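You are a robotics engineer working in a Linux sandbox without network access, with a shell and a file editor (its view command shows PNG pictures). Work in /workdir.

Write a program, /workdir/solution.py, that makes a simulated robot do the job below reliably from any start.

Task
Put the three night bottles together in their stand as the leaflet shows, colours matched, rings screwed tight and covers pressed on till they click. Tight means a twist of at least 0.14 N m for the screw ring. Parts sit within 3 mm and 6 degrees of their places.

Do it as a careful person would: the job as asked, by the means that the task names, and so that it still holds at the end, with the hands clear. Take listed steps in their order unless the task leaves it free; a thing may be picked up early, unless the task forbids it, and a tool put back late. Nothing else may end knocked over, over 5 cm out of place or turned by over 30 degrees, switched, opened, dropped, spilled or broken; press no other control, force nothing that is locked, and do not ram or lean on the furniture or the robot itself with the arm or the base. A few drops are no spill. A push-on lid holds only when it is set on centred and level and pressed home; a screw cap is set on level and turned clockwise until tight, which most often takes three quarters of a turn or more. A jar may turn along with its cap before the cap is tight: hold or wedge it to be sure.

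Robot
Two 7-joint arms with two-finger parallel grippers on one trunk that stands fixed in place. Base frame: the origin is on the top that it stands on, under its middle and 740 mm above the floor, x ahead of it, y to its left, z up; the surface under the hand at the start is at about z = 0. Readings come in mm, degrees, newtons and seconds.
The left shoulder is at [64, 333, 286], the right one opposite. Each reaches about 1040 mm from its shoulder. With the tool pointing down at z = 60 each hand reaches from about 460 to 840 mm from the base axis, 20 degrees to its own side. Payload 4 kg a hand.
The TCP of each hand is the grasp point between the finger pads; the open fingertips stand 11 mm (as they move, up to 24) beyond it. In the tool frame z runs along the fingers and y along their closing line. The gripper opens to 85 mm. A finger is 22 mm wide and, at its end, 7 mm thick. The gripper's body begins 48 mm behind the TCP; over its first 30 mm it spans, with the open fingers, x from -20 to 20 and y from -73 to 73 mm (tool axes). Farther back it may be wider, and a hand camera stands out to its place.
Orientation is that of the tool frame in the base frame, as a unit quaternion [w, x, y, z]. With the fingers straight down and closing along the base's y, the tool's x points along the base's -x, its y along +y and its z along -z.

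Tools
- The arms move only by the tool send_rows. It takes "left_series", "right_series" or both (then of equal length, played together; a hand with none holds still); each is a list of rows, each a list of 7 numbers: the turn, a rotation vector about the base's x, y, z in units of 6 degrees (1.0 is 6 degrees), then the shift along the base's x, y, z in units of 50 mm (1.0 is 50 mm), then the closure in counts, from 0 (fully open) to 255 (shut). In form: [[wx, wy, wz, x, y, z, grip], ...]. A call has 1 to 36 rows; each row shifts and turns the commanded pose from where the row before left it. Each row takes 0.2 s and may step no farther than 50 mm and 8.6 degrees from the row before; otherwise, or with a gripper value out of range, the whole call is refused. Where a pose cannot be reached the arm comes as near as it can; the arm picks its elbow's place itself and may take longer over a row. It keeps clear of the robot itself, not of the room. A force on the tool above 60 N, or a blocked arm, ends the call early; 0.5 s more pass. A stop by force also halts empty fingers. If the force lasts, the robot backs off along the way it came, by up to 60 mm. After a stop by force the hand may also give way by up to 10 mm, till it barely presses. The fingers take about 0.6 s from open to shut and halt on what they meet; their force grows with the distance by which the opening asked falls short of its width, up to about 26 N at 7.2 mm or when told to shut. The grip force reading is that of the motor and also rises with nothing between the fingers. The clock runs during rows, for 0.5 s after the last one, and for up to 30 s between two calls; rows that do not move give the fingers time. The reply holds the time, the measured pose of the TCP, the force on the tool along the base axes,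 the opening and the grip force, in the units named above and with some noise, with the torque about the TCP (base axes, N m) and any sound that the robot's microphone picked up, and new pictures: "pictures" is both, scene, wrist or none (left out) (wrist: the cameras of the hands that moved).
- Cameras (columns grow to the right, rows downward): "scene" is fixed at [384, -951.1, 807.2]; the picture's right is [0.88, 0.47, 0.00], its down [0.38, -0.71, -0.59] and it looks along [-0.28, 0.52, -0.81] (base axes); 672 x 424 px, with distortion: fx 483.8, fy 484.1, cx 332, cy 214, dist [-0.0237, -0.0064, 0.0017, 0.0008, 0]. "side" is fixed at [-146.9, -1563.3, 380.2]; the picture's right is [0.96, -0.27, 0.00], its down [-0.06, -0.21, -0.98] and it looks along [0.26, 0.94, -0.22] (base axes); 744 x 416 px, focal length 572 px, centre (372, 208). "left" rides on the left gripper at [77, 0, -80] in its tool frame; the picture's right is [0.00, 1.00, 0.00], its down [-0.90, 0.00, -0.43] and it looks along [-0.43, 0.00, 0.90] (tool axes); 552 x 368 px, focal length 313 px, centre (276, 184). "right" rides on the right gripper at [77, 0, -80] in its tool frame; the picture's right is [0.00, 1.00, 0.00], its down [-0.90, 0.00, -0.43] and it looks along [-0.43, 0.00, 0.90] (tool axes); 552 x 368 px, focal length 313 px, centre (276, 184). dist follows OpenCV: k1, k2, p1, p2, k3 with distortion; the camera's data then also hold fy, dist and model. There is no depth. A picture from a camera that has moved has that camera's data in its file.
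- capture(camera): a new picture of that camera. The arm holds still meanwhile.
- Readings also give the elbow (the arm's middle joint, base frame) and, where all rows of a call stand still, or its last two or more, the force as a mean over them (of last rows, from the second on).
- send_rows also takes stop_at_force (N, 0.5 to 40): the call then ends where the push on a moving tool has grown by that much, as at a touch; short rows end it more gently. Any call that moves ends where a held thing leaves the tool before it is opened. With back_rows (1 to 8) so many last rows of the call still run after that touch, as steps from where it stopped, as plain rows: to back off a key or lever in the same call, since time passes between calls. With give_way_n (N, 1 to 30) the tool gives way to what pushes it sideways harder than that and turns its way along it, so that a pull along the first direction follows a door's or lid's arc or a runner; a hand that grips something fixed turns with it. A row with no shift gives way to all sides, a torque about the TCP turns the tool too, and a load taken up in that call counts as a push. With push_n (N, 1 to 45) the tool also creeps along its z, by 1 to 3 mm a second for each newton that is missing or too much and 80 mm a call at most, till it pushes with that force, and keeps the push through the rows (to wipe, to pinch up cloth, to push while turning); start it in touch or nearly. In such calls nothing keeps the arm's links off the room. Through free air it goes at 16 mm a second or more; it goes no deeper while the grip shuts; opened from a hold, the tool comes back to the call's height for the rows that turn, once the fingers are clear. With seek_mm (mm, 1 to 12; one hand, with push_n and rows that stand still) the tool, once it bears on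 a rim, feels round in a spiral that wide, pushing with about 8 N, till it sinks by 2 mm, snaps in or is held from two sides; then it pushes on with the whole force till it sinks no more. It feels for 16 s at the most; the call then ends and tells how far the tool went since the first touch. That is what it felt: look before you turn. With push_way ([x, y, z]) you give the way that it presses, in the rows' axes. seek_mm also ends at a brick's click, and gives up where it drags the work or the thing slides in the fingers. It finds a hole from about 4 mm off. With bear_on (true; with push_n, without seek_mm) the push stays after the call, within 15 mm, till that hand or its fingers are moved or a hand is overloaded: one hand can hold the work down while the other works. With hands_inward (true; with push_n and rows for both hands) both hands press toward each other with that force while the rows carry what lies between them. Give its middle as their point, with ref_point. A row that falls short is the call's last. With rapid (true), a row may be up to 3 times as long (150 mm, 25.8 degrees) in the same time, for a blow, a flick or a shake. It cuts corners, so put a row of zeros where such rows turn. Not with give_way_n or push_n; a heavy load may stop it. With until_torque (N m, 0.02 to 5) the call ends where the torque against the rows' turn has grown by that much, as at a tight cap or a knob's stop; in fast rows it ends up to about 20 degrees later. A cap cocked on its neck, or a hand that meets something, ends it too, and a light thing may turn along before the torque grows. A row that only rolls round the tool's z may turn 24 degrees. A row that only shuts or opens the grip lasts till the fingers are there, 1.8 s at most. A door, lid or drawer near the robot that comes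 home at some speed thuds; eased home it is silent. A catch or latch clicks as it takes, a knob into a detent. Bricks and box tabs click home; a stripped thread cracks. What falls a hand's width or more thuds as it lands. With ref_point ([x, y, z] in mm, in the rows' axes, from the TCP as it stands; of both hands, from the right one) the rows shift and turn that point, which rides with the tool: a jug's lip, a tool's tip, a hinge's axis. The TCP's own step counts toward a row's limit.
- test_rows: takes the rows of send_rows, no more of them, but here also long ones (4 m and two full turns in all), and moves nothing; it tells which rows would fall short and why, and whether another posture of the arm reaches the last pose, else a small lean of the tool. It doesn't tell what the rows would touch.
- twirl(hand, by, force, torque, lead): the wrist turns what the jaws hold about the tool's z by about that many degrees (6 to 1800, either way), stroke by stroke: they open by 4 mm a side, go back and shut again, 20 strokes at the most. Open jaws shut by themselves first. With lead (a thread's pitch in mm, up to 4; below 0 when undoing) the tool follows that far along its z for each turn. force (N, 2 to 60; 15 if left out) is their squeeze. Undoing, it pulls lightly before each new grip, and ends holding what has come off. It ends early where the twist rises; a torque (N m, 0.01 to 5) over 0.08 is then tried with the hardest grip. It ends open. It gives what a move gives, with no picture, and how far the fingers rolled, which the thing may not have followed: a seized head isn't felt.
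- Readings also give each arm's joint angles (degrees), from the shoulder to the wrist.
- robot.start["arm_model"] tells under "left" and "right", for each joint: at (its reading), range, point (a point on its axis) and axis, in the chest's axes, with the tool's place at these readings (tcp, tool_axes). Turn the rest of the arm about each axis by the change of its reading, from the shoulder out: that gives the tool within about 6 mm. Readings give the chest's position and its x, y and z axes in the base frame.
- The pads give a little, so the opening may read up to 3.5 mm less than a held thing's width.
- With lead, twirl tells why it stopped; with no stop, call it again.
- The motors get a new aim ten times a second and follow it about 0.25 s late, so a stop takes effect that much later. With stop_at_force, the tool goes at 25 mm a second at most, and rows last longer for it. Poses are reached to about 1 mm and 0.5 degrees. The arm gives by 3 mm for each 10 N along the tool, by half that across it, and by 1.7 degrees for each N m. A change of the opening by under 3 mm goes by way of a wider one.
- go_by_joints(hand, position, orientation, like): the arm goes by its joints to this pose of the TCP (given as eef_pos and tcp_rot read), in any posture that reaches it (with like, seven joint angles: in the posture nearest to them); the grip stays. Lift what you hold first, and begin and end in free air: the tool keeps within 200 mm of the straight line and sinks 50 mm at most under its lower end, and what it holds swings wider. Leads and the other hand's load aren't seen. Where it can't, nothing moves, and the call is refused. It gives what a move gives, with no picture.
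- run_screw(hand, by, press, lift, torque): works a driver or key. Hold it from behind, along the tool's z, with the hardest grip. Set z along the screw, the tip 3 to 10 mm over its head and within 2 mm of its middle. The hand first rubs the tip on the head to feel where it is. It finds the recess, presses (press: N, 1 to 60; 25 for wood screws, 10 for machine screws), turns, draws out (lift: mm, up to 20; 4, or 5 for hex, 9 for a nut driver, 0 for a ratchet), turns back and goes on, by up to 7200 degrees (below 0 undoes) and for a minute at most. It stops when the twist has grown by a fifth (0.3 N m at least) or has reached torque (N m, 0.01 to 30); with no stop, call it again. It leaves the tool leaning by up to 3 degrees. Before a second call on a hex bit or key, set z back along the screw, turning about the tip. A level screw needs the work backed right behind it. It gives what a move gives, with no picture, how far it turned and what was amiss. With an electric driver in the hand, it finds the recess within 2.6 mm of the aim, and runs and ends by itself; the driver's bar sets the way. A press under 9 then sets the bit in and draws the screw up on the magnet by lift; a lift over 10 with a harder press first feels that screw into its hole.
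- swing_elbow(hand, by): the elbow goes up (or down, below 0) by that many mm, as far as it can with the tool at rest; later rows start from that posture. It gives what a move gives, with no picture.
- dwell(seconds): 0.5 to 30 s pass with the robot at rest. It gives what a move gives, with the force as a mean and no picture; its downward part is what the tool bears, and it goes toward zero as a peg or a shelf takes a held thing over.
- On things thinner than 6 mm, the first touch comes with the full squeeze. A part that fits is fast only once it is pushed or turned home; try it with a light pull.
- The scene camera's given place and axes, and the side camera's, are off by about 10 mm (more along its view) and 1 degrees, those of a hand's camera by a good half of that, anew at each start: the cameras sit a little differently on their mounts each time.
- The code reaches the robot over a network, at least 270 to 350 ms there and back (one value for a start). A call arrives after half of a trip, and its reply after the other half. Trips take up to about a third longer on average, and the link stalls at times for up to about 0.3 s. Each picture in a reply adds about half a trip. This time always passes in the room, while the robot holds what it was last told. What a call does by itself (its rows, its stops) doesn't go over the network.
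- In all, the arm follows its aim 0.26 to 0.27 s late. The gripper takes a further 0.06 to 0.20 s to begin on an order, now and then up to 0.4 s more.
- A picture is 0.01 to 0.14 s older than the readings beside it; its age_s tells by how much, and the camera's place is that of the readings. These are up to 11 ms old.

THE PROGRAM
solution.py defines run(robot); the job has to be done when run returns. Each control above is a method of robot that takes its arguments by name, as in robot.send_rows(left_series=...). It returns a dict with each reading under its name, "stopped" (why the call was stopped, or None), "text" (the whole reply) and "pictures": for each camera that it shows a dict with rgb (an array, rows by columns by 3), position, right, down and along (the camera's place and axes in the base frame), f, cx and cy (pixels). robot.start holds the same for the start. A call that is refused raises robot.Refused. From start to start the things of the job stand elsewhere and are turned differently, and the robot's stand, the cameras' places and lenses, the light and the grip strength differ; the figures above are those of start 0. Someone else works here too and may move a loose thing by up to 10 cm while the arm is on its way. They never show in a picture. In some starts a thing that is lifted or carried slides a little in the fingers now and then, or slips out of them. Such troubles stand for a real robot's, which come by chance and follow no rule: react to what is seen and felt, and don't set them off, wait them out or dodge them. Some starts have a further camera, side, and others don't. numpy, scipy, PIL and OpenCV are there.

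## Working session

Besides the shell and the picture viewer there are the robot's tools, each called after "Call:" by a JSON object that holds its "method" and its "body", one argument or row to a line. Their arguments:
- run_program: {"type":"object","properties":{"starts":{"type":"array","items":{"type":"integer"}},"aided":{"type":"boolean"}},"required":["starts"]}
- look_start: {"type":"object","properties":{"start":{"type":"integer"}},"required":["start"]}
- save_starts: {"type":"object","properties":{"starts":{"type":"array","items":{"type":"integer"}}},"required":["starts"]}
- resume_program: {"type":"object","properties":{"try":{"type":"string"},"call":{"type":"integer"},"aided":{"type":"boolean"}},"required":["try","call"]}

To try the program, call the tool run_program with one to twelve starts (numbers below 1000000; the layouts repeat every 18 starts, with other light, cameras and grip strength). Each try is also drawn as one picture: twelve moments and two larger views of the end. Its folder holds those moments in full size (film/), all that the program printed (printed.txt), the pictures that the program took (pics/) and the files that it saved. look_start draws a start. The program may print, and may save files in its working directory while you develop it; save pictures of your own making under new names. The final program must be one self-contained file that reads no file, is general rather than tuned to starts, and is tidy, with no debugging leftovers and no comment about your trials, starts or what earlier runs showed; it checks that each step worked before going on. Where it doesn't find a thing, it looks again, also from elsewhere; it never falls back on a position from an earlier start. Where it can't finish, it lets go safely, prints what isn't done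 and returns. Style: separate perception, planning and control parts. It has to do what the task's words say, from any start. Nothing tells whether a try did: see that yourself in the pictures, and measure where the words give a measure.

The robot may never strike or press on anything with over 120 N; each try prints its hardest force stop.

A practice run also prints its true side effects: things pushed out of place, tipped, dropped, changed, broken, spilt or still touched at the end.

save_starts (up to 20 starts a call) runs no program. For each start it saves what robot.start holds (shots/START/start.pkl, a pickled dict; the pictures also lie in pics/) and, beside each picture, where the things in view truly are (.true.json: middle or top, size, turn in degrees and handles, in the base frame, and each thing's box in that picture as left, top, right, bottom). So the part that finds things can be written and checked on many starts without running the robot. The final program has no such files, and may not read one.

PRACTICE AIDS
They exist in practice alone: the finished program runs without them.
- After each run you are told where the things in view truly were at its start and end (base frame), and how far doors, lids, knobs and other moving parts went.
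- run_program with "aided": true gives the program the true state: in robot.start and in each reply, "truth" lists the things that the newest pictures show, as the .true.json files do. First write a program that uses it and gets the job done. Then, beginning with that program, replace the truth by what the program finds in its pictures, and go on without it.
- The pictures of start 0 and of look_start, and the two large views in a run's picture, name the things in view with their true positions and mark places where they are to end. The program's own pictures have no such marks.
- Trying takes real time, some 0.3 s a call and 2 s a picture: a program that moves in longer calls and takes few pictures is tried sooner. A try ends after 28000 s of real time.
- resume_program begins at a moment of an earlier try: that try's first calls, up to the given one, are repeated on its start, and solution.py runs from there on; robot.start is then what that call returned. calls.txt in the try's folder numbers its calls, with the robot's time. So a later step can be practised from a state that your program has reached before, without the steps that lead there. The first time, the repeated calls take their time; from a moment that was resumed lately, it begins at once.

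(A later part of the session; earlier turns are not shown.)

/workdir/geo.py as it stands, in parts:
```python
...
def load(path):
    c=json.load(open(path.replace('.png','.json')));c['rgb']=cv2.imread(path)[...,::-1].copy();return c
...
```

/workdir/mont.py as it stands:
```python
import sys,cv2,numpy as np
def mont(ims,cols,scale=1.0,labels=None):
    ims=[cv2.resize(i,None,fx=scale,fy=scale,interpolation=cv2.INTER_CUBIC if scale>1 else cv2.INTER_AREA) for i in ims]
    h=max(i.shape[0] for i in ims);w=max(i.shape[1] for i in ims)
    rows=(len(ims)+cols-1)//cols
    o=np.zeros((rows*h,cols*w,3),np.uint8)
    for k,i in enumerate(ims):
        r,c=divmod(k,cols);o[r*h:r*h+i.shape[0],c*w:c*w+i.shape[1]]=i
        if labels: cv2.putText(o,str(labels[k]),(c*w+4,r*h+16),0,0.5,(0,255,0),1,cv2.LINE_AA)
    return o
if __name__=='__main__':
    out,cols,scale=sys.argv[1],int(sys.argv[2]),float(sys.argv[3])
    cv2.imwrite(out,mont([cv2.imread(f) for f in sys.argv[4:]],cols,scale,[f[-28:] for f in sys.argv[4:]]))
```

```bash
cd /workdir; for s in 2 8; do grep -E "^(11[6-9]|12[0-2]) " runs/017_start$s/trace.txt | cut -c1-330; done; grep -E "^(35[5-9]|36[0-1]) |rel" runs/017_start2/trace.txt | tail -8| cut -c1-200;  grep -E "^(30[3-9]|310) " runs/017_start8/trace.txt | cut -c1-200; grep -E "^(6[4-9]|7[0-3]) " runs/017_start13/trace.txt | cut -c1-150
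cat > dl.py <<'E'
import pickle,cv2,numpy as np,functools
@functools.lru_cache(40)
def log(run): return pickle.load(open(f'/workdir/runs/{run}/log.pkl','rb'))
def pic(e,cam=None):
    cams=e['reply']['cams'];c=dict(cams[cam] if cam else next(iter(cams.values())));c['rgb']=cv2.imdecode(c['rgb'],1);return c
def bgr(e,cam=None): return pic(e,cam)['rgb'][...,::-1].copy()
def sheet(items,cols=4,scale=.8,out='view/a.png'):
    from mont import mont
    ims=[bgr(log(r)[n]) for r,n in items];cv2.imwrite(out,mont(ims,cols,scale,[f"{r[-7:]} {n} {log(r)[n]['tag']}" for r,n in items]))
def find(run,tag): return [(run,e['n']) for e in log(run) if e['tag']==tag and e['name']=='capture']
E
python3 -c "
from dl import *
sheet(find('017_start2','lost')+find('017_start8','lost')+find('017_start2','ring above')[-1:]+find('017_start2','cover check')[-1:]+find('017_start8','cover check')[:1]+find('017_start13','bottle hover')[-1:]+find('017_start13','bottle check')[-1:],3,1.1)"
```

```text
116 [189s/348] vent down send  p=[265.9, 32.5, 115.7] F=[0.4, 0.4, 0.9] w=20.6  
117 pic vent gripped
118 [192s/354] vent lift send  p=[264.8, 32.6, 249.9] F=[0.7, 0.3, 0.1] w=20.6  
119 pic vent lifted
120 [197s/367] vent carry go_b  p=[229.9, -419.2, 256.0] F=[0.1, -0.3, -0.5] w=0.0 stopped (right hand): the held thing left the tool; the commanded pose is now the measured one heard: thud | stopped (right hand): the held thing left the tool; the commanded pose is now the measured one
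121 pic vent hover
122 [200s/375] vent hover send  p=[230.8, -418.9, 256.9] F=[0.0, 0.2, -0.2] w=85.1  
116 [192s/386] vent down send  p=[239.3, 53.5, 115.9] F=[0.0, 0.3, 1.1] w=20.7  
117 pic vent gripped
118 [194s/392] vent lift send  p=[238.8, 53.6, 250.3] F=[-0.2, 0.3, -1.0] w=20.7  
119 pic vent lifted
120 [199s/404] vent carry go_b  p=[293.4, -349.5, 262.0] F=[0.0, 0.4, -0.2] w=0.0 stopped (right hand): the held thing left the tool; the commanded pose is now the measured one heard: thud | stopped (right hand): the held thing left the tool; the commanded pose is now the measured one
121 pic vent hover
122 [201s/411] vent hover send  p=[294.1, -348.9, 261.5] F=[-0.1, 1.0, -0.8] w=85.3  
355 [650s/1256] cover lower send  p=[176.0, -430.0, 173.2] F=[-0.1, -0.4, -0.7] w=49.5  
356 pic cover near
357 [653s/1261] cover near send {'stop_at_force': 4} p=[178.4, -430.8, 156.0] F=[0.5, 0.8, 1.3] w=49.5 stopped in row 8 (right hand): the force on the tool changed by as much as was asked; the command
   # rel [-0.2  0.1  4.8]
358 [654s/1265] cover near send {'push_n': 14} p=[178.4, -431.0, 155.5] F=[0.9, 1.0, 12.1] w=49.5  
359 pic cover placed
360 [657s/1271] cover release send  p=[177.7, -431.7, 209.7] F=[-0.4, 0.0, 0.3] w=61.9  
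361 pic cover check
303 [565s/1041] cover carry go_b  p=[199.7, -226.2, 216.1] F=[0.1, 0.9, 0.5] w=47.5  
304 pic cover hover
305 [567s/1046] cover lower send  p=[199.0, -226.4, 173.3] F=[-0.1, 0.6, 0.8] w=47.5  
306 pic cover near
307 [570s/1052] cover near send {'stop_at_force': 4} p=[199.4, -226.2, 162.4] F=[0.7, 0.4, 1.8] w=47.5 stopped in row 6 (right hand): the force on the tool changed by as much as was asked; the command
308 [571s/1056] cover near send {'push_n': 14} p=[199.4, -226.9, 153.9] F=[-0.3, -1.2, 4.7] w=47.5  
309 pic cover placed
310 [574s/1064] cover release send  p=[199.9, -226.9, 210.0] F=[-0.6, -0.6, -0.3] w=62.9  
64 [112s/164] bottle lift send  p=[166.7, 45.3, 251.7] F=[-0.4, 0.3, -1.4] w=36.7  
65 pic bottle lifted
66 [119s/181] bottle carry go_b  p=[183.2, -412.7, 251.8] F=[-0.7, 0.4, -0.4] w=36.7  
67 pic bottle hover
68 [121s/185] bottle lower send  p=[180.0, -412.3, 159.8] F=[-0.8, -0.5, -0.6] w=36.7  
69 pic bottle near
70 [124s/191] bottle near send {'stop_at_force': 4} p=[180.5, -411.3, 144.3] F=[0.5, 0.5, 0.0] w=36.7 stopped in row 7 (right hand): the force on the 
71 pic bottle placed
72 [126s/200] bottle release send  p=[179.9, -412.6, 199.4] F=[0.9, -0.5, 0.1] w=51.6  
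73 pic bottle check
```

View /workdir/view/a.png

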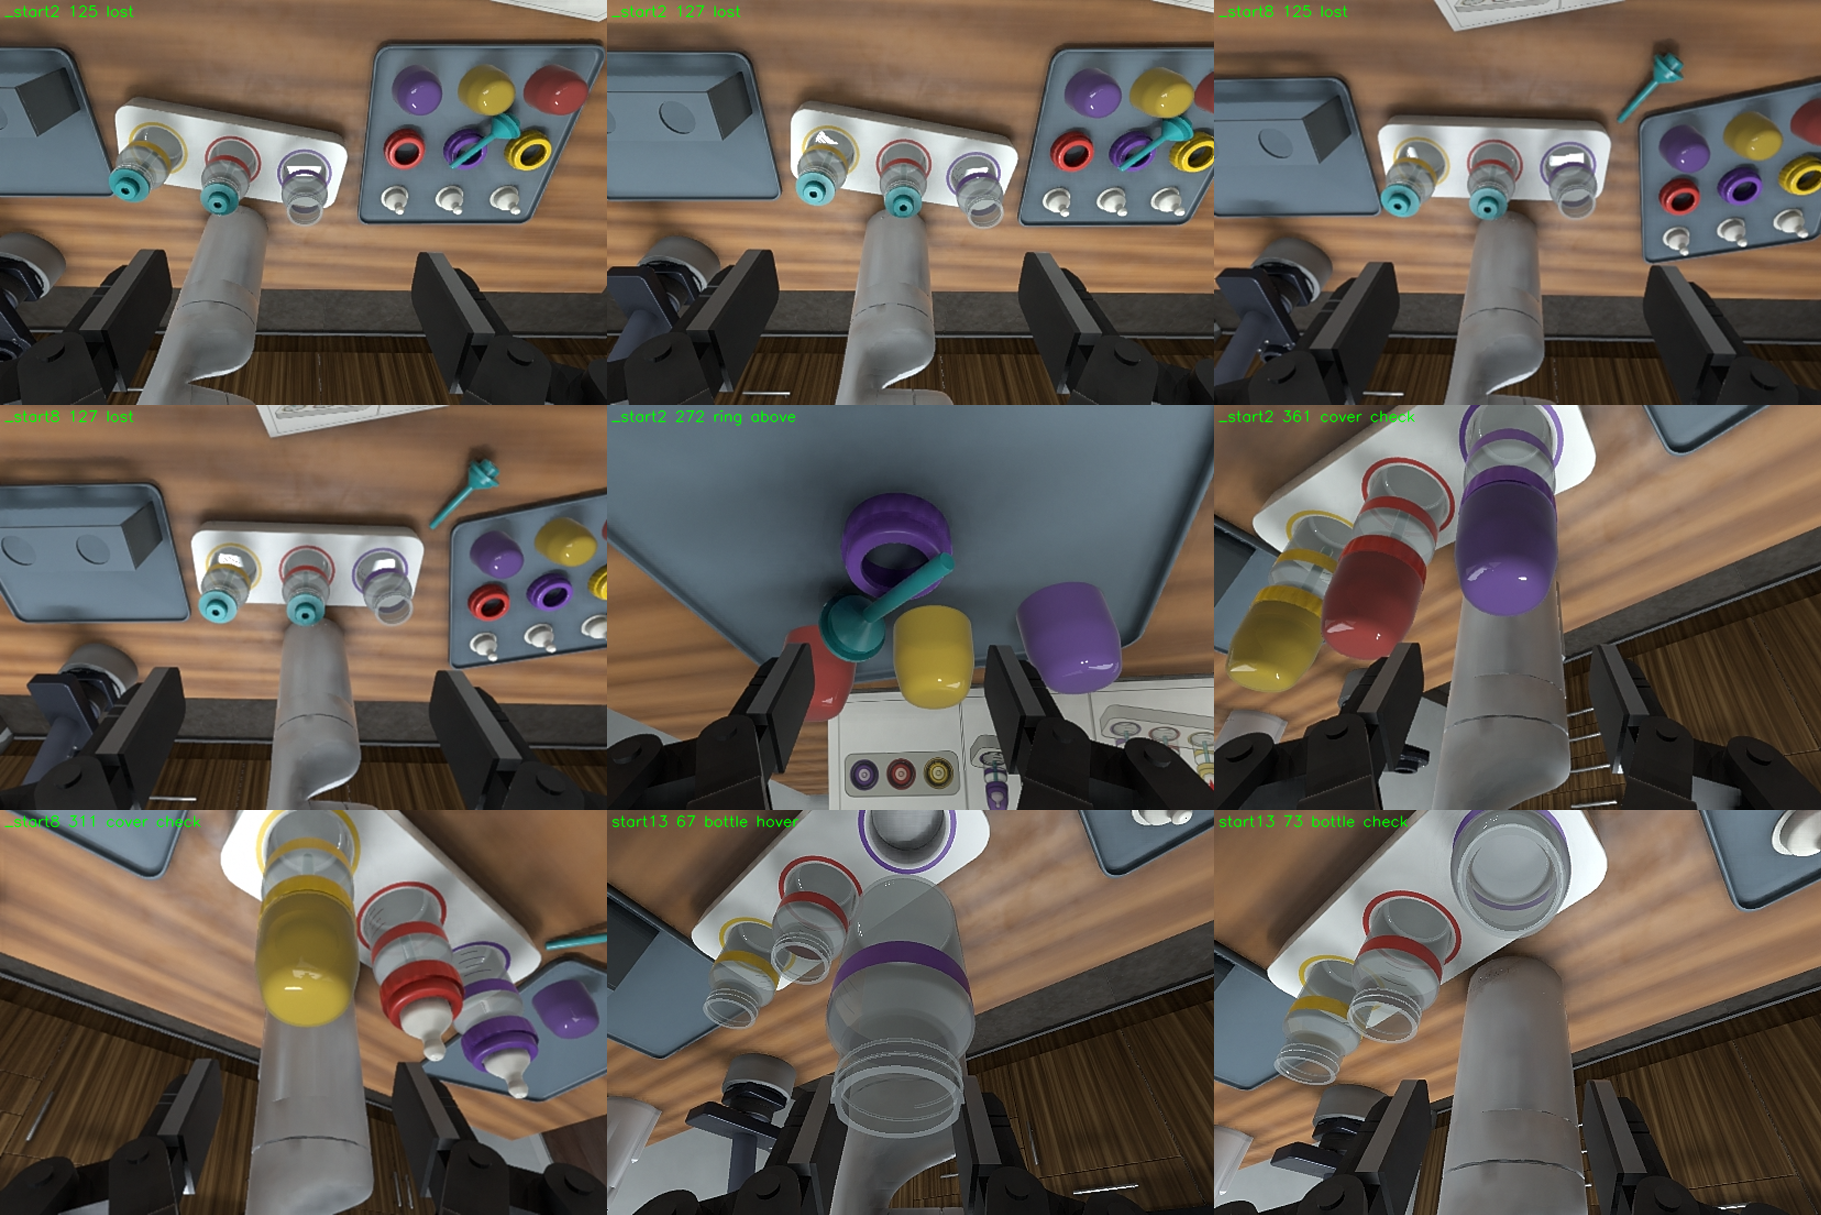

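```bash
cd /workdir; python3 -c "
from dl import *
from mont import mont
R=['017_start%d'%s for s in(2,6,7,8,9,10,11,13,14,15,17)]+['016_start%d'%s for s in(1,3,4,5)]+['015_start0']
sheet([find(r,'survey')[0] for r in R],4,.85)
ims=[]
for r in R[:12]:
    ims.append(bgr(log(r)[find(r,'teat near')[1][1]])[150:340,186:366])
cv2.imwrite('view/b.png',mont(ims,6,1.7))
"
```

```text
Traceback (most recent call last):
  File "<string>", line 8, in <module>
    ims.append(bgr(log(r)[find(r,'teat near')[1][1]])[150:340,186:366])
                          ~~~~~~~~~~~~~~~~~~~^^^
IndexError: list index out of range
```

View /workdir/view/a.png

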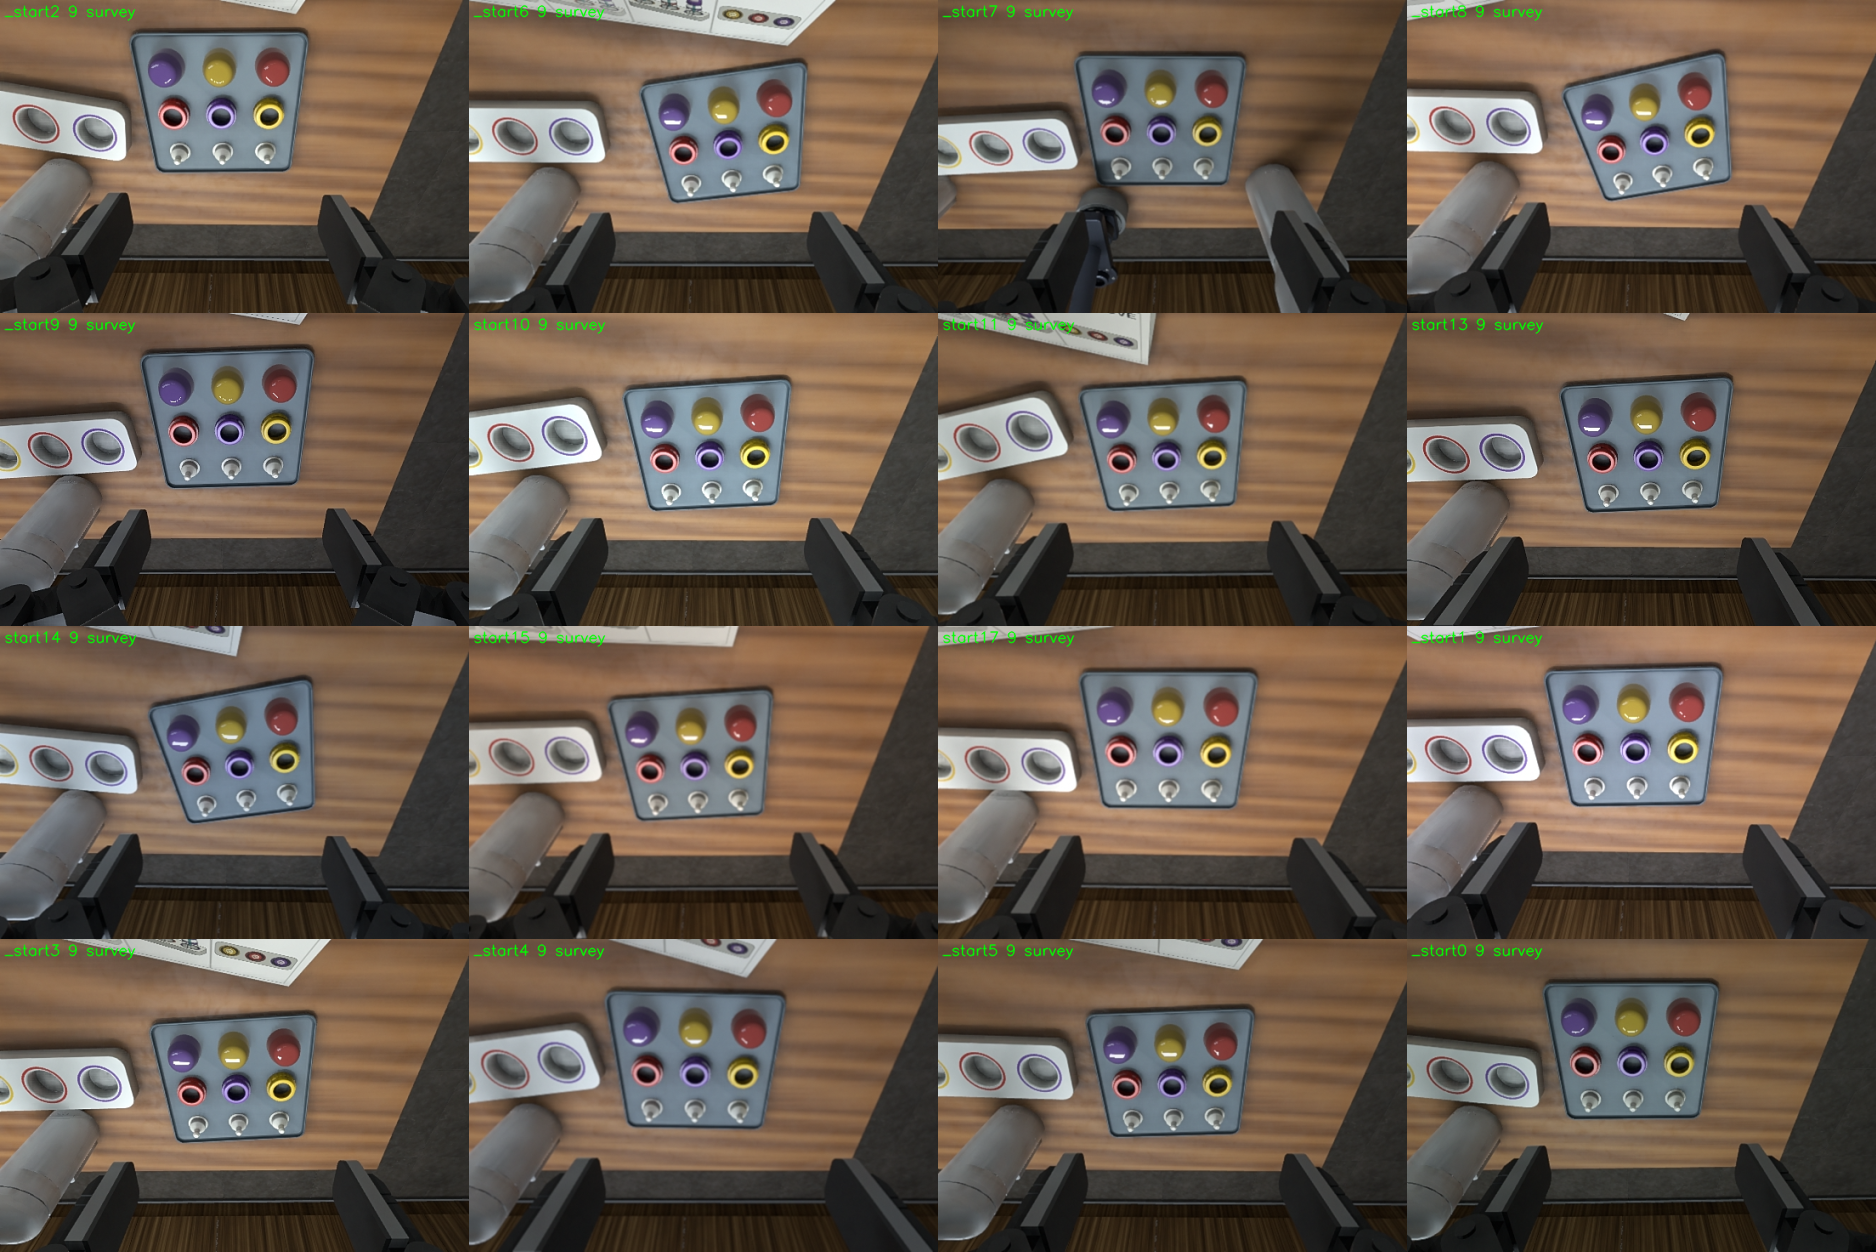

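View /workdir/view/b.png

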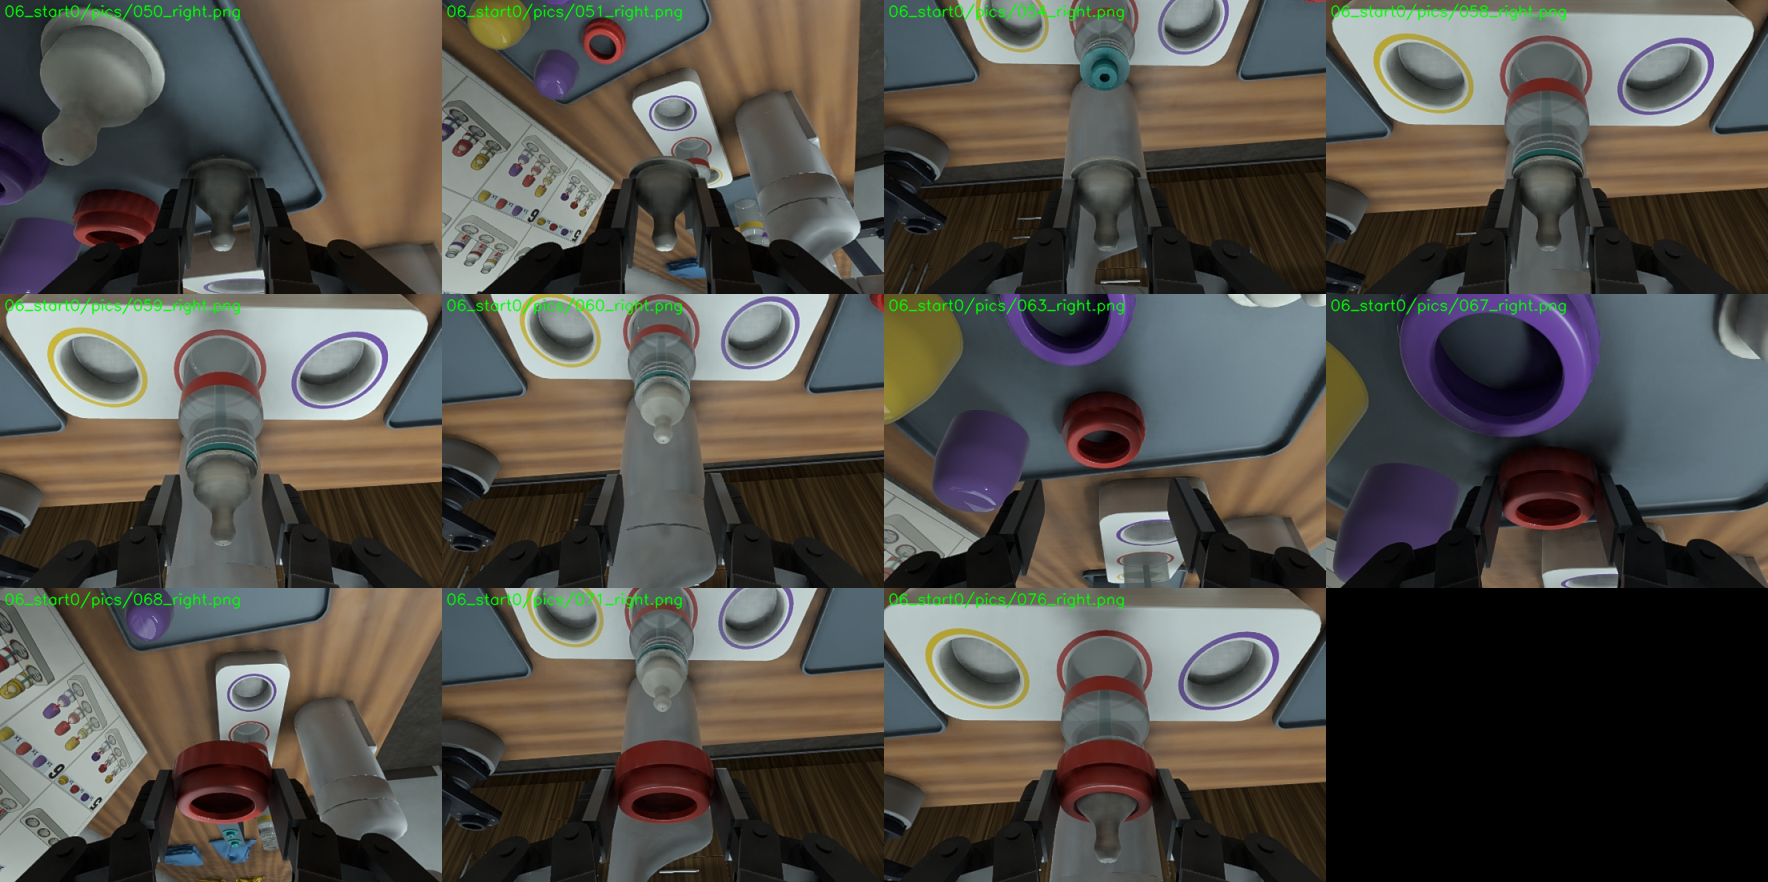

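```bash
cd /workdir; cat > t_col.py <<'E'
from dl import *
from mont import mont
R=['017_start%d'%s for s in(2,6,7,8,9,10,11,13,14,15,17)]+['016_start%d'%s for s in(1,3,4,5)]+['015_start0']
S=900;canvas=np.zeros((S,S,3));cnt=np.zeros((S,S))
for r in R:
    px=np.vstack([cv2.GaussianBlur(pic(log(r)[n])['rgb'].astype(np.float32),(0,0),.7)[:230].reshape(-1,3) for _,n in find(r,'survey')+find(r,'calib')+find(r,'ring above')+find(r,'vent above')+find(r,'bottle near')])
    px=px[px.max(1)>35];w=np.array([-35,80,-45])/98.
    for k in range(8):
        e=px@w/px.sum(1);W=np.exp(-(e/.01)**2);C=(px*W[:,None]/px.sum(1,keepdims=True)**2).T@px;w=np.linalg.eigh(C)[1][:,0];w*=np.sign(w[1])
    white=px[(px.min(1)>170)&(np.ptp(px,axis=1)<40)];print(r[4:],w.round(3),np.median(white,0).round(),end=' | ')
    s=px.sum(1);a=(px[:,0]-px[:,2])/s;b=px@w/s
    u=np.clip((a*600+S/2-80).astype(int),0,S-1);v=np.clip((S/2-b*1200).astype(int),0,S-1)
    np.add.at(canvas,(v,u),px/px.max(1,keepdims=True));np.add.at(cnt,(v,u),1)
im=(canvas/np.maximum(cnt,1)[...,None]*np.clip(np.log(cnt+1)/5,0,1)[...,None]*255).astype(np.uint8)[...,::-1].copy()
for a in np.arange(-.6,.9,.2):cv2.putText(im,f'{a:.1f}',(int(a*600+S/2-80),S-10),0,.4,(0,255,0))
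for b in np.arange(-.3,.35,.05):cv2.putText(im,f'{b:.2f}-',(0,int(S/2-b*1200)+4),0,.4,(0,255,0))
cv2.imwrite('view/a.png',im)
ims=[]
for r in R[:11]:
    ims.append(bgr(log(r)[find(r,'teat near')[0][1]])[150:340,186:366])
ims.append(bgr(log(R[0])[find(R[0],'teat above')[0][1]])[60:250,186:366])
cv2.imwrite('view/b.png',mont(ims,6,1.7))
E
python3 t_col.py
```

```text
start2 [-0.357  0.81  -0.466] [209. 216. 214.] | start6 [-0.36   0.811 -0.461] [203. 211. 211.] | start7 [-0.359  0.811 -0.463] [220. 229. 230.] | start8 [-0.356  0.813 -0.46 ] [209. 215. 216.] | start9 [-0.361  0.817 -0.45 ] [199. 208. 215.] | start10 [-0.366  0.811 -0.457] [208. 220. 223.] | start11 [-0.357  0.809 -0.467] [193. 200. 197.] | start13 [-0.357  0.812 -0.462] [197. 205. 205.] | start14 [-0.371  0.817 -0.442] [195. 208. 218.] | start15 [-0.342  0.811 -0.475] [206. 203. 197.] | start17 [-0.348  0.812 -0.469] [206. 208. 205.] | start1 [-0.347  0.818 -0.459] [216. 220. 227.] | start3 [-0.352  0.81  -0.47 ] [210. 219. 218.] | start4 [-0.353  0.814 -0.462] [187. 195. 199.] | start5 [-0.353  0.81  -0.469] [189. 198. 199.] | start0 [-0.368  0.806 -0.464] [190. 204. 203.] | 
```

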